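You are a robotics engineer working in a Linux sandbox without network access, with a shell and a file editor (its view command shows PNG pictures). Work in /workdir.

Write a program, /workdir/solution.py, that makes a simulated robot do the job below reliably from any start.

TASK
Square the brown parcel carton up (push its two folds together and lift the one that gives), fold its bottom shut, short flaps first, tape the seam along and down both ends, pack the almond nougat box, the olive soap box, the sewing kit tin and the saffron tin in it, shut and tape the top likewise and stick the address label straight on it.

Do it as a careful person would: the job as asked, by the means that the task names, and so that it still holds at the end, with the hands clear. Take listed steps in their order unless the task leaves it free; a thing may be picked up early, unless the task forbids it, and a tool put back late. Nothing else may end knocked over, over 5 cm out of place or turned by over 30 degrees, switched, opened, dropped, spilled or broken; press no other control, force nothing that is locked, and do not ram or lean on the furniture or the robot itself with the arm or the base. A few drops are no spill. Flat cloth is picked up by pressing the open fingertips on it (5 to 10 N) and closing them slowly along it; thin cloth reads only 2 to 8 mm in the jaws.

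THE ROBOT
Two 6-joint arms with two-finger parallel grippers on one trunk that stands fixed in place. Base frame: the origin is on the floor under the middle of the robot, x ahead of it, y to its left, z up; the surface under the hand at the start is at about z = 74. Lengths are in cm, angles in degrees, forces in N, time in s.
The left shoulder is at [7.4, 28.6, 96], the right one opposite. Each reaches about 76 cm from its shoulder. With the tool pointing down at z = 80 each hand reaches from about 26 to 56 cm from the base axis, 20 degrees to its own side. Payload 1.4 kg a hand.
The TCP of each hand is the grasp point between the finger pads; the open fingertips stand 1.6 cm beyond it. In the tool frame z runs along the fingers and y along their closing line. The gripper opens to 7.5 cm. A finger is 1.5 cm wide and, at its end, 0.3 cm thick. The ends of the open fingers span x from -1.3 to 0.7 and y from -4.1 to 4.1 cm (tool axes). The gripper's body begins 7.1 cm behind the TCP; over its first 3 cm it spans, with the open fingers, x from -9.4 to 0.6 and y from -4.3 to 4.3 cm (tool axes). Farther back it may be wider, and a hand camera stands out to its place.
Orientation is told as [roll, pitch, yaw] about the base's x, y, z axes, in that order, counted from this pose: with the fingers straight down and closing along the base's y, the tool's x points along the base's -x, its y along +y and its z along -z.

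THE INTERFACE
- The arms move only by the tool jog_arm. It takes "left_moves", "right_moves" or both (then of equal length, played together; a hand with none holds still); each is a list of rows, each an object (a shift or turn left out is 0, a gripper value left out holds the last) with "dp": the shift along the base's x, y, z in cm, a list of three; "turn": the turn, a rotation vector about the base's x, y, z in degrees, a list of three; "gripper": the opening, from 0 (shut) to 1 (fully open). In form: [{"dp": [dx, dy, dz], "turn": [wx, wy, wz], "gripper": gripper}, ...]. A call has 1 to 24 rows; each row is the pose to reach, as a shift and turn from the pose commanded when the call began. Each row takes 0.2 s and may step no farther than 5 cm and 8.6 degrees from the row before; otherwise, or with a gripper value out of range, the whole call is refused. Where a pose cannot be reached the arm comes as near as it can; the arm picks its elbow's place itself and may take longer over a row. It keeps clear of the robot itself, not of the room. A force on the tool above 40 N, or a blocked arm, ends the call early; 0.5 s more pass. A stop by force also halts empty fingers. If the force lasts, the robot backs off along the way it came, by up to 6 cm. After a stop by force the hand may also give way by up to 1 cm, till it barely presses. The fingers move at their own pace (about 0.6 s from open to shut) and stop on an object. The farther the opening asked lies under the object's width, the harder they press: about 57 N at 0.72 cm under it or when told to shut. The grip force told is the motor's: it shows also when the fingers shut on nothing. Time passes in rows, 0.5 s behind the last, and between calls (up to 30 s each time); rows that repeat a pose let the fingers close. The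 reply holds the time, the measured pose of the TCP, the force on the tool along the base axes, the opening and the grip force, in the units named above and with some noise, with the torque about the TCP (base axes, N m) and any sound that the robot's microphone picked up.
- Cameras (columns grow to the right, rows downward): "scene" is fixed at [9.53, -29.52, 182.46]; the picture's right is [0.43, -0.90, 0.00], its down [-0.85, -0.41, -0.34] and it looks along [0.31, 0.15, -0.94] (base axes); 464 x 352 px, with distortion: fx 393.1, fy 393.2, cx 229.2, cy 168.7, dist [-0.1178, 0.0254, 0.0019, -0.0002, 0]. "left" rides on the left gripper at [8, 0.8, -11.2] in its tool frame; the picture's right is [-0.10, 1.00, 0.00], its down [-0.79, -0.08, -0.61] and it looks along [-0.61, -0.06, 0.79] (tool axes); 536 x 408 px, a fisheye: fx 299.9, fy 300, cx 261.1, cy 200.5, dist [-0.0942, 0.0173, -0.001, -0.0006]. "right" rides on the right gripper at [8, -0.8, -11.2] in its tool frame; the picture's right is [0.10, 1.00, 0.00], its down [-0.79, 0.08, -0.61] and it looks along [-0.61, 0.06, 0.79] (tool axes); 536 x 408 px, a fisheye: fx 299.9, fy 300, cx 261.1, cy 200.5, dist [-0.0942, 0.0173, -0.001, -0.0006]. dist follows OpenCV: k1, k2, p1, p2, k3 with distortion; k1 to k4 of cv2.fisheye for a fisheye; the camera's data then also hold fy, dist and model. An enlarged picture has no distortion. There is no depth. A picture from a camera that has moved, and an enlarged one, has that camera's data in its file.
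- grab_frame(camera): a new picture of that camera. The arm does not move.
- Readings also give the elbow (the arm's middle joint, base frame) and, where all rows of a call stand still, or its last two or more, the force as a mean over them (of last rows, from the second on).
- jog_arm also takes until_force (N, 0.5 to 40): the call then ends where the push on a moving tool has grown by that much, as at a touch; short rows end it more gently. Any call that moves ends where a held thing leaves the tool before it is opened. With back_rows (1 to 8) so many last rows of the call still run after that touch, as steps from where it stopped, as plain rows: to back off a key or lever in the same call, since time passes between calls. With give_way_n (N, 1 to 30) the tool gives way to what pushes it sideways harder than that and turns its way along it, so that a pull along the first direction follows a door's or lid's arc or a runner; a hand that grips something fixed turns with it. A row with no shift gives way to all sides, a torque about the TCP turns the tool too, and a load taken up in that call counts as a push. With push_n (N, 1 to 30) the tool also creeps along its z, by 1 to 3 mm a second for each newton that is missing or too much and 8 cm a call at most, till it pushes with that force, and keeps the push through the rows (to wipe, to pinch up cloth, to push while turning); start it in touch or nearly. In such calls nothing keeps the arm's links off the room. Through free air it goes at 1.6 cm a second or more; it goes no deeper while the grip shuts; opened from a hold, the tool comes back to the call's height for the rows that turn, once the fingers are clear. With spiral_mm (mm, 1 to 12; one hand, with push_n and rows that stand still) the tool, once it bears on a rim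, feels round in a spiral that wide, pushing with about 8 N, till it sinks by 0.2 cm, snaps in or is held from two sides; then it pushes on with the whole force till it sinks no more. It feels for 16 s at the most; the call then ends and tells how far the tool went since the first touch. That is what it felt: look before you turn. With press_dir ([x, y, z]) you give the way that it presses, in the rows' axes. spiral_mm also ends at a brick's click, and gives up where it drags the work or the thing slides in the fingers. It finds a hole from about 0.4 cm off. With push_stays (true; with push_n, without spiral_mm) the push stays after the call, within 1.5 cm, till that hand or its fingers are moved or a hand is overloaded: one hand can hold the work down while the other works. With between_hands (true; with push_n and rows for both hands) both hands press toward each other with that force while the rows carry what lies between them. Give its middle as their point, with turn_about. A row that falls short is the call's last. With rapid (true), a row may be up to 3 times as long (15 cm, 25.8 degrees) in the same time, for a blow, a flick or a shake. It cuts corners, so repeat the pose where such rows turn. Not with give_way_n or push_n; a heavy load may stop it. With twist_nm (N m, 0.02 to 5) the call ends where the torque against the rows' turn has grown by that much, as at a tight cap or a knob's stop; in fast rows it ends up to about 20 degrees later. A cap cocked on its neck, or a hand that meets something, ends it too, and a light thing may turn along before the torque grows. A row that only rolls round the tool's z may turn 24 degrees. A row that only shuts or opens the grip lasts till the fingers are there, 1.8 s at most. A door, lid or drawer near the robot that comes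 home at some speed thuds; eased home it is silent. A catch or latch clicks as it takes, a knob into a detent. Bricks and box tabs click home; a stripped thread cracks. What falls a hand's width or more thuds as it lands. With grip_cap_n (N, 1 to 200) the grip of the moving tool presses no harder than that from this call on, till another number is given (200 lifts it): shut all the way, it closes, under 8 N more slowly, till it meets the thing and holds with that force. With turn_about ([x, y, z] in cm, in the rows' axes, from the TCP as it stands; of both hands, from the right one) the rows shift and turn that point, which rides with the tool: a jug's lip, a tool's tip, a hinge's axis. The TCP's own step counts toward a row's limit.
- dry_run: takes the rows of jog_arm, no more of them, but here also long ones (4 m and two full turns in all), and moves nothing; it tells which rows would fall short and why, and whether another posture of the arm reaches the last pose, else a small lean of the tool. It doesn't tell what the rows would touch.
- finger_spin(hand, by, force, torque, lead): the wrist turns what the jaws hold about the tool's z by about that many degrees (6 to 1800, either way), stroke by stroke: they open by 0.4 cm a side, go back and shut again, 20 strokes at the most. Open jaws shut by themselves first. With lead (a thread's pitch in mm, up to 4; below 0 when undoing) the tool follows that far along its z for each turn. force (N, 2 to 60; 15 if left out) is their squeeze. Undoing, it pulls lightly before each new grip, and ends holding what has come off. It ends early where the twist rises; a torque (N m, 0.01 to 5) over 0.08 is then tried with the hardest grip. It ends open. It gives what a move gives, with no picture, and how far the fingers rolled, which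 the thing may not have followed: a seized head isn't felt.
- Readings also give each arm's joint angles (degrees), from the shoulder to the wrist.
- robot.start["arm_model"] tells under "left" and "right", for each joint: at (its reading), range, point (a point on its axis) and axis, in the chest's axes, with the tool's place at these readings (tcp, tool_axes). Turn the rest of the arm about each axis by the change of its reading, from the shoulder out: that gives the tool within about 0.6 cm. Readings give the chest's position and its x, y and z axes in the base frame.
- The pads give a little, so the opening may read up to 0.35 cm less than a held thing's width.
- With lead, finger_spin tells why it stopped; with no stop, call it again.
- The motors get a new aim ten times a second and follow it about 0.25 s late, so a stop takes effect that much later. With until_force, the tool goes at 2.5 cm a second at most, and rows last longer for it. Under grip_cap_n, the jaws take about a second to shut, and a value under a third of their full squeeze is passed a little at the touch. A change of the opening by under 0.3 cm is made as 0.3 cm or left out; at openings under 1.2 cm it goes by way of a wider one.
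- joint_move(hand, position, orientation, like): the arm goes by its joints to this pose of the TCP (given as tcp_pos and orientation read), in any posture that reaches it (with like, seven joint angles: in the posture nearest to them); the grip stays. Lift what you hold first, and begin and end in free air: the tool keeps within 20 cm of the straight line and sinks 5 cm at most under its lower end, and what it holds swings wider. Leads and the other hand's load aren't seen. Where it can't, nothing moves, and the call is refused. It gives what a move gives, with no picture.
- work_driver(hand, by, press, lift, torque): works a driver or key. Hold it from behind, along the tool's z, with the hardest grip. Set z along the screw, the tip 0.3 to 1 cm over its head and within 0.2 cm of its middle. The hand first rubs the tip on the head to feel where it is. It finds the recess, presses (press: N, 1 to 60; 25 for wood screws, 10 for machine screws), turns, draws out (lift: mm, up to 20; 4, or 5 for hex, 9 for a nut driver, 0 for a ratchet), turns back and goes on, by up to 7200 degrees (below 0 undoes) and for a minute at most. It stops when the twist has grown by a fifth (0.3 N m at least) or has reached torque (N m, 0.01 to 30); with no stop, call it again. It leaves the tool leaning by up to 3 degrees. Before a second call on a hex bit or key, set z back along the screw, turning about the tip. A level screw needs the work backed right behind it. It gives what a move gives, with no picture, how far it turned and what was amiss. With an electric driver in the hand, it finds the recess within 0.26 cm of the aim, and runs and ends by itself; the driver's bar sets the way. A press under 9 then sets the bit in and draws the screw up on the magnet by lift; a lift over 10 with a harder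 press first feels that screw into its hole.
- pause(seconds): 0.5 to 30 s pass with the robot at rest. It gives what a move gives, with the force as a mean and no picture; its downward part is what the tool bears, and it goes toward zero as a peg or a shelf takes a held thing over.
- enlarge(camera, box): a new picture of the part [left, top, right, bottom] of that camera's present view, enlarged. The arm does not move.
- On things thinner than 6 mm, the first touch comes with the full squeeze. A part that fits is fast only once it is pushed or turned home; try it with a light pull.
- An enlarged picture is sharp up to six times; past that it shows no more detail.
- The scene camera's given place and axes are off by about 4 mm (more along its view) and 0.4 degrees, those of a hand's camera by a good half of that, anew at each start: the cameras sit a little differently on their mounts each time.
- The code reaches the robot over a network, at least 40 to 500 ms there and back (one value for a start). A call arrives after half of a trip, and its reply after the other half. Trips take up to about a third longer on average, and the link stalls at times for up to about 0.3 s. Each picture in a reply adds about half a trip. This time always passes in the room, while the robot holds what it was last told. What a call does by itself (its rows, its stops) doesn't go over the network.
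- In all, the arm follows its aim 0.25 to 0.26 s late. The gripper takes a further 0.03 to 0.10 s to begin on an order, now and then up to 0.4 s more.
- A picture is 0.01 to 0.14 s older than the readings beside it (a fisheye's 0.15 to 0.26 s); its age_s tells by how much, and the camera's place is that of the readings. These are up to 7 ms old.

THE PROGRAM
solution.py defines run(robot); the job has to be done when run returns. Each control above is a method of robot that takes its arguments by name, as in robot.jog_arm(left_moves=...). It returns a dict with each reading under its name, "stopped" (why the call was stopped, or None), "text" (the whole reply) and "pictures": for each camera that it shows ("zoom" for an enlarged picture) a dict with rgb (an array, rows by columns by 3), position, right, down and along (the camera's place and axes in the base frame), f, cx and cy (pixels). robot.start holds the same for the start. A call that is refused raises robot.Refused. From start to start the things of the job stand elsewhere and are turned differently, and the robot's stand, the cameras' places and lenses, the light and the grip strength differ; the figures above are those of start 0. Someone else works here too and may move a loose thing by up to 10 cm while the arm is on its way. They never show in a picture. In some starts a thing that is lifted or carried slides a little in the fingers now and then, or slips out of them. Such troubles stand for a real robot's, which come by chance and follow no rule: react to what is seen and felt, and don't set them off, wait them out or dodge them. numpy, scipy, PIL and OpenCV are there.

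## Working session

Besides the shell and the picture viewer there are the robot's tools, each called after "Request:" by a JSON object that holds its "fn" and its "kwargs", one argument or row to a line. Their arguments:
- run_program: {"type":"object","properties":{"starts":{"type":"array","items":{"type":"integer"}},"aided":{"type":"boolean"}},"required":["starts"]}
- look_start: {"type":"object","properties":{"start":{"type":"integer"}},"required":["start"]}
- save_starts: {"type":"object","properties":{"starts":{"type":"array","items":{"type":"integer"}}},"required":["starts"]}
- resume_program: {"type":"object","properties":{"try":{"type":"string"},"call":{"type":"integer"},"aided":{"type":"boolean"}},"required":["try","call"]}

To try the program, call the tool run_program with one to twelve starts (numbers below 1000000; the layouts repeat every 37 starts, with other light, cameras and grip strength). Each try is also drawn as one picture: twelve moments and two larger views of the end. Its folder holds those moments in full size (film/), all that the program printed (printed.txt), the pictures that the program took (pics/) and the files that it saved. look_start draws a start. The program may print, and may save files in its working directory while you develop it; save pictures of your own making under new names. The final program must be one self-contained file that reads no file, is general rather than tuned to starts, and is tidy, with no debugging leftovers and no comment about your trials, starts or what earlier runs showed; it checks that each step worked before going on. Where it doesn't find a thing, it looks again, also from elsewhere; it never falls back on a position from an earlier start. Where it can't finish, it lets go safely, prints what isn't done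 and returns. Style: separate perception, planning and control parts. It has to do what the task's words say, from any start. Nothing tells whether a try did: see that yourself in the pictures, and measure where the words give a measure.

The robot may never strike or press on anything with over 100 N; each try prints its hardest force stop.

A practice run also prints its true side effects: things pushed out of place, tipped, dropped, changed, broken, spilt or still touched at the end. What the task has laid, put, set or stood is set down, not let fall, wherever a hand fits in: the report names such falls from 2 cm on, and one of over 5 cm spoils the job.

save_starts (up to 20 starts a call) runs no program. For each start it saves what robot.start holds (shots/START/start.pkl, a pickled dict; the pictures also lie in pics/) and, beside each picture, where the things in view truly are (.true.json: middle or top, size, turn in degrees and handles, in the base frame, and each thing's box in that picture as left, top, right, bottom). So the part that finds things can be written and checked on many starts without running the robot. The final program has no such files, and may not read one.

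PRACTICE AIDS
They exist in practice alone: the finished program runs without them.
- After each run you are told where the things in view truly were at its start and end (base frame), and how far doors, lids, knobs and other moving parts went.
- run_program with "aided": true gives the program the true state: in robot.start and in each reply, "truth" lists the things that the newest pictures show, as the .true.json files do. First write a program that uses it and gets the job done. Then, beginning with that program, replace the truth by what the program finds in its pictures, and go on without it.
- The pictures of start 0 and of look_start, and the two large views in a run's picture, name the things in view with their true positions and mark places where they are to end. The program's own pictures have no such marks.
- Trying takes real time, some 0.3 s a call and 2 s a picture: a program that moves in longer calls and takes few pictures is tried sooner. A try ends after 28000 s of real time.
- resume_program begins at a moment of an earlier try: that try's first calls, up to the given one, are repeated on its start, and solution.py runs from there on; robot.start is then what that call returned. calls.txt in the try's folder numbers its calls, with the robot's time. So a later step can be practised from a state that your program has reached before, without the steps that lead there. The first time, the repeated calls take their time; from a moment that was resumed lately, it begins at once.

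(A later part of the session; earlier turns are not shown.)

```bash
cd /workdir; cat prog/a_geom.py; cat dev/log.py; cat tools/lg.py tools/tr.py tools/res.py tools/keep.sh
```

```text
import collections
import contextlib
import itertools
import math

import cv2
import numpy as np
from scipy import ndimage, optimize
from scipy.sparse.csgraph import dijkstra
from scipy.spatial.distance import cdist
from scipy.spatial.transform import Rotation


class Failure(Exception):
    """A step could not be done."""


# ======================================================================================
# Geometry: poses are 4x4 matrices in the base frame, lengths in cm, angles in degrees
# ======================================================================================

TABLE = 74.0
EX, EY, EZ = np.eye(3)
TOOL_DOWN = np.diag([-1.0, 1.0, -1.0])
HANDS = ("left", "right")


def vec(*v):
    return np.array(v, float)


def unit(v):
    v = np.asarray(v, float)
    return v / math.sqrt(v @ v)


def sind(a):
    return np.sin(np.radians(a))


def cosd(a):
    return np.cos(np.radians(a))


def wrap(a, period=360.0):
    return (a + period / 2) % period - period / 2


def rot(axis, angle):
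    x, y, z = unit(axis)
    c, s = math.cos(math.radians(angle)), math.sin(math.radians(angle))
    v = 1 - c
    return np.array([[c + x * x * v, x * y * v - z * s, x * z * v + y * s],
                     [y * x * v + z * s, c + y * y * v, y * z * v - x * s],
                     [z * x * v - y * s, z * y * v + x * s, c + z * z * v]])


def from_rotvec(w):
    return Rotation.from_rotvec(w, degrees=True).as_matrix()


def rotvec(R):
    return Rotation.from_matrix(R).as_rotvec(degrees=True)


def pose(p=(0, 0, 0), R=np.eye(3)):
    T = np.eye(4)
    T[:3, :3], T[:3, 3] = R, p
    return T


def inv(T):
    return pose(-T[:3, :3].T @ T[:3, 3], T[:3, :3].T)


def apply(T, points):
    return np.asarray(points, float) @ T[:3, :3].T + T[:3, 3]


def shifted(T, d):
    return pose(T[:3, 3] + np.asarray(d, float), T[:3, :3])


def turn_about(point, axis, angle):
    R = rot(axis, angle)
    return pose(np.asarray(point, float) - R @ np.asarray(point, float), R)


def blend(A, B, s):
    w = rotvec(B[:3, :3] @ A[:3, :3].T)
    return pose(A[:3, 3] + s * (B[:3, 3] - A[:3, 3]), from_rotvec(s * w) @ A[:3, :3])


def apart(A, B):
    """Distance and angle between two poses."""
    return np.linalg.norm(A[:3, 3] - B[:3, 3]), np.linalg.norm(rotvec(B[:3, :3] @ A[:3, :3].T))


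def tool_axes(z, y):
    """Tool orientation with the fingers along z, closing as nearly along y as they can."""
    z = unit(z)
    y = unit(np.asarray(y, float) - z * (z @ np.asarray(y, float)))
    return np.column_stack([np.cross(y, z), y, z])


def down(yaw=0.0, lean=0.0, side=0.0):
    """Fingers down at this yaw; lean swings them away from the camera's side, side to the left."""
    return rot(EZ, yaw) @ rot(EX, side) @ rot(EY, -lean) @ TOOL_DOWN


def yaw_of(v):
    return math.degrees(math.atan2(v[1], v[0]))


def heading(yaw):
    return vec(cosd(yaw), sind(yaw), 0.0)


# ======================================================================================
# Arm kinematics. Joints: base yaw, shoulder, elbow, wrist pitch, wrist yaw, roll
# ======================================================================================

ARM_FOOT = {"left": vec(6, 30, 96), "right": vec(6, -30, 96)}
MIRROR = {"left": -1.0, "right": 1.0}
JOINT_LOW = vec(-148, -88, 2, -88, 2, -118)
JOINT_HIGH = vec(173, 118, 167, 88, 178, 118)
SHOULDER_OUT, UPPER_ARM, FOREARM, WRIST_LINK = 2.0, 26.4, (24.5, 6.0), 7.4
WRIST_TO_TCP = vec(4.4, 0.0, 16.63)
FLANGE_AXES = np.array([[0.0, 0, 1], [0, 1, 0], [-1, 0, 0]])

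# By how much each joint (degrees) and the foot (cm) of an arm stand otherwise than read. Measured anew at each start.
UNBIASED = np.zeros(9)
BIAS = dict.fromkeys(HANDS, UNBIASED)


def arm_frames(hand, q, bias=None):
    """Frames at the foot, shoulder, elbow, wrist pitch joint, wrist centre and TCP, for these joint readings."""
    m, bias = MIRROR[hand], BIAS[hand] if bias is None else bias
    q = q + bias[:6]
    foot = pose(ARM_FOOT[hand] + bias[6:], rot(EZ, m * q[0]))
    shoulder = foot @ pose((SHOULDER_OUT, 0, 0), rot(EY, q[1]))
    elbow = shoulder @ pose((0, 0, UPPER_ARM), rot(EY, q[2] - 90))
    pitch = elbow @ pose((FOREARM[0], 0, FOREARM[1]), rot(EY, q[3]))
    wrist = pitch @ pose((WRIST_LINK, 0, 0), rot(EZ, -m * (q[4] - 90)))
    tcp = wrist @ pose(R=rot(EX, m * q[5]) @ FLANGE_AXES) @ pose(WRIST_TO_TCP)
    return foot, shoulder, elbow, pitch, wrist, tcp


def joints_for(hand, T, bias=None):
    """Elbow-up joint readings for a TCP pose and their least distance to a limit (below 0: out of reach)."""
    m, bias = MIRROR[hand], BIAS[hand] if bias is None else bias
    w = T[:3, 3] - T[:3, :3] @ WRIST_TO_TCP - ARM_FOOT[hand] - bias[6:]
    a = math.atan2(w[1], w[0])
    c, s = math.cos(a), math.sin(a)
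    R = np.array([[c, s, 0], [-s, c, 0], [0, 0, 1]]) @ T[:3, :3]
    z = R[:, 2]
    swing = math.asin(max(-1.0, min(1.0, z[1])))
    phi = math.atan2(-z[2], z[0])
    if phi < -math.pi / 2:
        phi += 2 * math.pi
    up = vec(math.sin(phi), 0, math.cos(phi))
    roll = math.atan2(R[:, 1] @ up, -R[:, 0] @ up)
    r = math.hypot(w[0], w[1]) - SHOULDER_OUT - WRIST_LINK * math.cos(phi)
    h = w[2] + WRIST_LINK * math.sin(phi)
    fore, d = math.hypot(*FOREARM), math.hypot(r, h)
    spare = UPPER_ARM + fore - d
    bend = math.acos(max(-1.0, min(1.0, (d * d - UPPER_ARM ** 2 - fore ** 2) / (2 * UPPER_ARM * fore))))
    q2 = math.atan2(r, h) - math.atan2(fore * math.sin(bend), UPPER_ARM + fore * math.cos(bend))
    q3 = bend + math.atan2(FOREARM[1], FOREARM[0])
    q = np.degrees([m * a, q2, q3, phi - q2 - q3 + math.pi / 2, math.pi / 2 - m * swing, m * roll]) - bias[:6]
    return q, min(np.min(q - JOINT_LOW), np.min(JOINT_HIGH - q), spare * 6.0)


def as_true(hand, T, bias=None):
    """Where the TCP truly is when it reads like this."""
    return arm_frames(hand, joints_for(hand, T, UNBIASED)[0], bias)[-1]


def as_read(hand, T):
    return arm_frames(hand, joints_for(hand, T)[0], UNBIASED)[-1]


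def reach(hand, T):
    return joints_for(hand, T)[1]


JOINT_STIFFNESS = vec(80, 80, 80, 10, 10, 10)


def jacobian(hand, q):
    """Maps joint turns (rad) to the TCP's shift (m) and turn (rad)."""
    m = MIRROR[hand]
    foot, shoulder, elbow, pitch, wrist, tcp = arm_frames(hand, q)
    joints = [(foot, m * EZ), (shoulder, EY), (elbow, EY), (pitch, EY), (wrist, -m * EZ), (wrist, m * EX)]
    J = np.zeros((6, 6))
    for i, (T, a) in enumerate(joints):
        J[3:, i] = T[:3, :3] @ a
        J[:3, i] = np.cross(J[3:, i], tcp[:3, 3] - T[:3, 3]) / 100
    return J


def exerting(hand, T, loads):
    """The pose to command so that the soft arm stands at T while it exerts these (force, point) loads."""
    if not loads:
        return T
    q = joints_for(hand, T)[0]
    wrench = sum(np.concatenate([force, np.cross((point - T[:3, 3]) / 100, force)]) for force, point in loads)
    bent = q + np.degrees(jacobian(hand, q).T @ wrench / JOINT_STIFFNESS)
    return arm_frames(hand, bent)[-1] @ inv(arm_frames(hand, q)[-1]) @ T


def pressing(hand, T, force, point=None):
    return exerting(hand, T, [(np.asarray(force, float), T[:3, 3] if point is None else np.asarray(point, float))])


def joint_path(hand, A, B, count=12):
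    """Poses from A to B along which every joint turns steadily."""
    qa, qb = joints_for(hand, A)[0], joints_for(hand, B)[0]
    return [arm_frames(hand, qa + (qb - qa) * k / count)[-1] for k in range(1, count)] + [B]


# ---- development only: logging, truth, resuming ----
import pickle, traceback, time as _time
np.set_printoptions(suppress=True, linewidth=200, precision=2)
_LOG = open('log.txt', 'w')
def log(*a):
    print(*a, file=_LOG, flush=True)
def room_state(r):
    c = r.carton
    return dict(things=dict(r.things), poses=dict(r.poses), gun_home=r.gun_home, near_edge=r.near_edge, carton=None if c is None else (c.place.copy(), dict(c.upper), c.lower, c.skew))
def set_room(r, s):
    r.things, r.poses, r.near_edge = dict(s['things']), dict(s['poses']), s['near_edge']
    r.gun_home = s.get('gun_home')
    r.carton = None if s['carton'] is None else Carton(*s['carton'])
def phase():
    st = [f.name for f in traceback.extract_stack()]
    return '/'.join([f for f in st if f not in ('<module>', 'call', 'play', 'move', 'grip', '<lambda>', 'run', '__init__', 'phase', '_run_module_as_main', 'outer', 'rep_carton', '<listcomp>', '_run_code')][-2:])
_Arms = Arms
class Arms(_Arms):
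    def __init__(self, robot, room):
        super().__init__(robot, room)
        self.n = 0; self.views = []; self.pics = []; self.trace = []
        self.T = {}; self.merge()
    def merge(self):
        self.T.update(self.truth())
    def call(self, name, **k):
        r = super().call(name, **k); self.n += 1
        if r.get('pictures'): self.pics.append((self.n, list(r['pictures'])[0]))
        if r.get('heard') and r['heard'].replace('rip', '').strip(', '): log('  HEARD', self.n, phase(), r['heard'])
        if r.get('stopped'): log('  STOP', self.n, phase(), r['stopped'][:110])
        for key in r:
            if 'out of reach' in key: log('  SHORT', self.n, phase(), key[:5], r[key][:110])
        return r
    def play(self, rows, grip=None, **o):
        s = super().play(rows, grip, **o)
        self.trace.append(dict(n=self.n, phase=phase(), t=self.state['time_s'], aim=dict(self.aim), at={h: self.at(h) for h in HANDS}, F={h: self.force(h) for h in HANDS},
                               opening={h: self.opening(h) for h in HANDS}, heard=list(self.heard), room=room_state(self.room), held=dict(self.held), weight=dict(self.weight)))
        return s
    def truth(self):
        return {t["name"].replace("brown parcel carton ", ""): t for t in self.state.get("truth", [])}
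    def record(self, tag, **ctx):
        self.views.append(dict(tag=tag, n=self.n, pics=self.pics, truth=self.truth(), at={h: self.at(h) for h in HANDS}, opening={h: self.opening(h) for h in HANDS}, room=room_state(self.room), **ctx))
        self.pics = []
    def dump(self):
        pickle.dump(self.views, open('views.pkl', 'wb')); pickle.dump(self.trace, open('trace.pkl', 'wb'))
_route = route
def route(body, A, B, obstacles):
    nodes, lack = _route(body, A, B, obstacles)
    if lack > 1.0: log('  route lacks', body.hand, phase(), round(lack, 1), len(nodes))
    return nodes, lack

def true_carton(T, old):
    """(place, corner, upper angles, lower angles) from the truth."""
    walls = [t for k, t in T.items() if k.endswith('wall')]
    F = [(k, vec(*t['pivot']), vec(*t['axis']), t['now']) for k, t in T.items() if k.endswith('flap')]
    if not F: return old.place, 90, {}, {}, -1, 0
    if walls: ax = vec(*walls[0]['axis'])
    else: ax = old.T[:3, 2]
    tilt = math.degrees(math.asin(min(1, abs(ax[2]))))
    model = Carton((*old.place[:3], 90 if tilt > 45 else 0), old.upper, old.lower)
    for it in range(3):
        pairs = []
        for k, p, a, now in F:
            short = k.split()[0] in ('left', 'right')
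            c = [(np.linalg.norm(model.flap_frame(s, 0, e)[:3, 3] - p), s, e) for s in (('left', 'right') if short else ('near', 'far')) for e in (1, -1)]
            _, s, e = min(c); pairs.append((s, e, p, a, now))
        if tilt > 45: dy = np.mean([wrap(yaw_of(a) - yaw_of(model.flap_frame(s, 0, e)[:3, 1]), 180) for s, e, p, a, now in pairs])
        else: dy = wrap(yaw_of(ax) - model.yaw, 180)
        model = model.moved(model.place + (0, 0, dy, 0))
        d = np.mean([p - model.flap_frame(s, 0, e)[:3, 3] for s, e, p, a, now in pairs], axis=0)
        model = model.moved(model.place + (d[0], d[1], 0, 0))
    w = (T.get('left wall') or T.get('right wall') or {}).get('now', 90)
    if tilt < 45 and 'inside' in T and not old.lower:
        c = T['inside']; p = np.r_[c['top'][:2], 0] + 4.5 * heading(model.yaw) - 8.6 * cosd(w) * heading(model.yaw + 90)
        if np.linalg.norm(p[:2] - model.place[:2]) < 3: model = model.moved((*p[:2], model.yaw, 0))
    return model.place, w, {s: round(now) for s, e, p, a, now in pairs if e == 1}, {s: round(now) for s, e, p, a, now in pairs if e == -1}, round(tilt), round(d[2], 1)
def true_gun(T, Y):
    t = T['red tape gun']; c = vec(*t['centre']); m = vec(*t['handles'][0]); d = c - m
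    n = unit(np.cross(d, Y)); X = rot(n, -math.degrees(math.atan2(1.7, 9.4))) @ unit(d)
    return pose(c, np.column_stack([X, np.cross(n, X), n]))
def true_pose(T, name):
    if name == 'flat':
        c = T['inside']; yaw = c['yaw'] + 90
        return level(*(np.r_[c['top'][:2], 74] + 4.5 * heading(yaw) - 8.5 * heading(yaw + 90)), wrap(yaw, 180))
    t = T[{'gun': 'red tape gun', 'label': 'address label'}.get(name, name)]
    return level(*t['centre'], t['yaw'] + 90 * (name == 'label'))
def rollrep(a, tag, grip=None):
    a.look('scene'); T = a.truth(); s = ''; a.pics.pop()
    tc = true_carton(T, a.room.carton); C = a.room.carton if tc is None else a.room.carton.moved(tc[0])
    if 'red tape gun' in T:
        G = inv(C.T) @ true_gun(T, a.at('left')[:3, 1]); r = apply(G, ROLLER)
        s = f's {-r[1]:.1f} n {r[0]:.1f} z {r[2] - TOP:.1f} g {math.degrees(math.asin(G[1, 0])):.0f} side {math.degrees(math.asin(G[0, 0])):.0f}'
    if grip is not None:
        G = inv(a.room.carton.T) @ a.at('left') @ inv(grip); r = apply(G, ROLLER)
        s += f' | read s {-r[1]:.1f} n {r[0]:.1f} z {r[2] - TOP:.1f} g {math.degrees(math.asin(G[1, 0])):.0f} side {math.degrees(math.asin(G[0, 0])):.0f}'
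    log(f'  [{a.n}]', tag, s, '| box', None if tc is None else np.round(tc[0] - a.room.carton.place, 1)[:3], None if tc is None else [tc[2].get(k) for k in ('near', 'far')], *a.heard)
if globals().get('ROLLREP', False):
    _roll = Taping.roll
    def roll(self, stations, **o):
        r = _roll(self, stations, **o); rollrep(self.arms, str(tuple(round(float(v), 1) for v in stations[-1])), self.grip); return r
    Taping.roll = roll

CAL = []; _cal = calibrate_arms
def calibrate_arms(views, flat):
    r = _cal(views, flat); CAL.append((len(r[-1]), round(float(np.median(r[-1])), 2))); return r
def r1(v): return np.round(np.asarray(v, float), 1).tolist()
def off_true(a, name, T):
    try: t = true_pose(a.truth(), name)
    except KeyError: return 'no truth'
    return f'err {r1((T - t)[:3, 3])} {wrap(yaw_of(T[:3, 0]) - yaw_of(t[:3, 0]), 360 if name == "gun" else 180):.0f}'
def watch(method, report):
    inner = getattr(Eyes, method)
    def outer(self, *args, **k):
        a = self.arms; before = dict(room=room_state(a.room), mounts=dict(self.mounts), bias=dict(BIAS), greys=dict(self.greys)); t0 = _time.process_time(); result = 'RAISED'
        try:
            result = inner(self, *args, **k); return result
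        finally:
            keep = [x for x in args if not isinstance(x, Camera)]
            a.record(method, args=keep, result=None if isinstance(result, Camera) else result, before=before, phase=phase())
            try: text = result if isinstance(result, str) else report(a, self, before, result, *keep)
            except Exception as e: text = 'report failed ' + repr(e)
            if text is not None: log(f'  [{a.n}]', method, text, *([f'cpu {dt:.0f}'] if (dt := _time.process_time() - t0) > 8 else []))
    outer.__name__ = method; setattr(Eyes, method, outer)
def rep_carton(a, e, before, result, *hands):
    new, old = a.room.carton, Carton(*before['room']['carton'])
    place, w, up, low, tilt, dz = true_carton(a.truth(), new)
    return f'{phase().split("/")[0]} {r1(new.place)} moved {r1((new.place - old.place)[:3])} err {r1((new.place - place)[:3])} corner {90 - new.skew:.0f}/{w} tilt {tilt} dz {dz} {up} {low if new.lower else ""}'
def rep_grip(a, e, before, g, *args):
    T = a.truth(); s = f'{r1(g[:3, 3])} {r1(rotvec(g[:3, :3] @ UPRIGHT_GRIP[:3, :3].T))}'
    if 'red tape gun' not in T: return s
    tool = a.at('left'); G = true_gun(T, tool[:3, 1]); t = inv(G) @ tool
    return s + f' true {r1(t[:3, 3])} {r1(rotvec(t[:3, :3] @ UPRIGHT_GRIP[:3, :3].T))} roller err {r1(apply(tool @ inv(g), ROLLER) - apply(G, ROLLER))}'
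def rep_packed(a, e, before, result, name):
    T, C = a.truth(), inv(a.room.carton.T)
    return f'{result} ' + str([(k.split()[1], r1(apply(C, T[k]['centre'])), T[k].get('tilt')) for k in GOODS if k in T and k not in a.room.things])
def rep_stuck(a, e, before, result, place):
    t = a.truth().get('address label'); C = a.room.carton
    return ('None' if result is None else f'{r1(apply(inv(C.T), result[:3, 3]))} {wrap(yaw_of(result[:3, 0]) - C.yaw, 90):.0f}') + ('' if not t else f" true {r1(apply(inv(C.T), t['centre']))} {wrap(t['yaw'] - C.yaw, 90):.0f} tilt {t['tilt']}")
seen_rep = lambda name: lambda a, e, before, T, *args: (n := name or args[-1]).split()[min(1, n.count(' '))] + (' UNSEEN' if T is None else f' {r1(T[:2, 3])} {yaw_of(T[:3, 0]):.0f} ' + off_true(a, n, T))
watch('find', seen_rep(None)); watch('flat', seen_rep('flat')); watch('close_look', seen_rep(None))
watch('calibrate', lambda a, e, *x: f"{[r1(BIAS[h][:6]) for h in HANDS]} flat {off_true(a, 'flat', a.room.poses['flat'])} scene {r1(apply(e.mounts['scene'], (42, 0, 74)) - (42, 0, 74))} {CAL}"); watch('bounds', lambda a, e, *x: f'edge {a.room.near_edge:.1f} leaflet {r1(a.room.things["leaflet"][0][0][:2, 3])}')
watch('goods', lambda a, e, *x: f'clutter {len(a.room.things["clutter"])}')
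watch('carton', rep_carton); watch('gun_grip', rep_grip); watch('sight_gun', rep_grip); watch('packed', rep_packed); watch('stuck_label', rep_stuck)
for m in ('shows', 'bottom_up', 'taped', 'astray'): watch(m, lambda a, e, before, result, *args: f'{args} {result}')
watch('held_label', lambda a, e, before, M, near: 'None' if M is None else f'{r1((M @ near - near)[:3, 3])} {r1(rotvec(M[:3, :3]))}')

def run(robot):
    arms = Arms(robot, Room()); eyes = Eyes(arms); first, last = 0, globals().get('LAST', 99); snaps = {}
    R = globals().get('RESUME')
    if R:
        first, arms.n, arms.aim, arms.rests = R['step'], R['n'], R['aim'], R['rests']; set_room(arms.room, R['room']); eyes.__dict__.update(R['eyes']); BIAS.update(R['bias'])
    try:
        for i, (what, step) in list(enumerate(STEPS))[first:last + 1]:
            snaps[i] = dict(step=i, n=arms.n, aim=dict(arms.aim), rests=dict(arms.rests), room=room_state(arms.room), eyes={k: v for k, v in eyes.__dict__.items() if k in ('mounts', 'greys')}, bias=dict(BIAS))
            pickle.dump(snaps, open('snaps.pkl', 'wb'))
            log(f'== {i} {what} [{arms.n}] t{arms.state["time_s"]:.0f}')
            step(arms, eyes); arms.dump()
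        i += 1
        snaps[i] = dict(step=i, n=arms.n, aim=dict(arms.aim), rests=dict(arms.rests), room=room_state(arms.room), eyes={k: v for k, v in eyes.__dict__.items() if k in ('mounts', 'greys')}, bias=dict(BIAS))
        pickle.dump(snaps, open('snaps.pkl', 'wb'))
        log(f'== done [{arms.n}] t{arms.state["time_s"]:.0f}')
    except Exception as e:
        log('FAILED', arms.n, repr(e), ' < '.join(f'{f.name}:{f.lineno}' for f in traceback.extract_tb(e.__traceback__)[::-1])); print('FAILED', what, repr(e))
        if isinstance(e, (Failure, robot.Refused)) and globals().get('LETGO'): let_go(arms)
    arms.dump()
import sys,glob,re
# lg.py run step_first step_last [regex to keep] [regex to drop]
run=sorted(glob.glob(f'/workdir/runs/{sys.argv[1]}'+('' if 'start' in sys.argv[1] else '*')))
for r in run:
    print('####',r.split('/')[-1]); step=-1
    for l in open(r+'/log.txt'):
        m=re.match(r'== (\d+)',l)
        if m: step=int(m.group(1)); continue
        if not int(sys.argv[2])<=step<=int(sys.argv[3]): continue
        if len(sys.argv)>4 and not re.search(sys.argv[4],l): continue
        if len(sys.argv)>5 and re.search(sys.argv[5],l): continue
        l=l.strip().replace("'",'').replace('left: ','L').replace('right: ','R').replace('near: ','N').replace('far: ','F').replace('/carton box','').replace('corner','c').replace(' tilt 90','').replace(' 90. ]',']').replace(', ',',')
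        l=re.sub(r' +',' ',l).replace('[ ','[').replace(' ]',']'); l=re.sub(r' dz -?0\.[0-3]','',l); l=re.sub(r'(\d\.\d)\d',r'\1',l); l=re.sub(r'(\d)\.(?=[ \]])',r'\1',l).replace(' 90]',']')
        print(step,l[:150])
exec(open('/tmp/lib.py').read())
# tr.py run first last [hands] [c]
run=sorted(glob.glob(f'/workdir/runs/{sys.argv[1]}'+('' if 'start' in sys.argv[1] else '*')))[-1]; TR=pickle.load(open(run+'/trace.pkl','rb'))
hs=[h for h in HANDS if h[0] in (sys.argv[4] if len(sys.argv)>4 else 'lr')]
for e in TR:
    if int(sys.argv[2])<=e['n']<=int(sys.argv[3]):
        C=np.eye(4)
        if len(sys.argv)>5: C=shifted(inv(Carton(*e['room']['carton']).T),-5.05*EZ)
        s=f"[{e['n']}] t{e['t']:.0f} {e['phase'].split('/')[-1][:10]}"
        for h in hs:
            T,A=C@e['at'][h],C@e['aim'][h]; f=lambda v:','.join(f'{x:.1f}' for x in v); g=lambda v:','.join(f'{x:.0f}' for x in v)
            s+=f" | {h[0]} tip {f(apply(T,(-.3,0,1.6)))} cmd {f(apply(A,(-.3,0,1.6)))} z({f(T[:3,2])}) F {g(C[:3,:3]@e['F'][h])} o{e['opening'][h]}"
        print(s)
import sys,glob,pickle,zlib,base64
# res.py run_start step -> code that resumes there
run=sorted(glob.glob(f'/workdir/runs/{sys.argv[1]}'+('' if 'start' in sys.argv[1] else '*')))[-1]; S=pickle.load(open(run+'/snaps.pkl','rb'))[int(sys.argv[2])]
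print('import pickle,zlib,base64\nRESUME=pickle.loads(zlib.decompress(base64.b64decode(%r)))'%base64.b64encode(zlib.compress(pickle.dumps(S))))
print(run.split('/')[-1],'call',S['n'],file=sys.stderr)
#!/bin/bash
# keep.sh run : copy pictures and records to data/
cd /workdir; for d in runs/$1_start*; do n=data/$(basename $d); mkdir -p $n; cp -r $d/pics $d/views.pkl $d/calls.txt $n/; done
```

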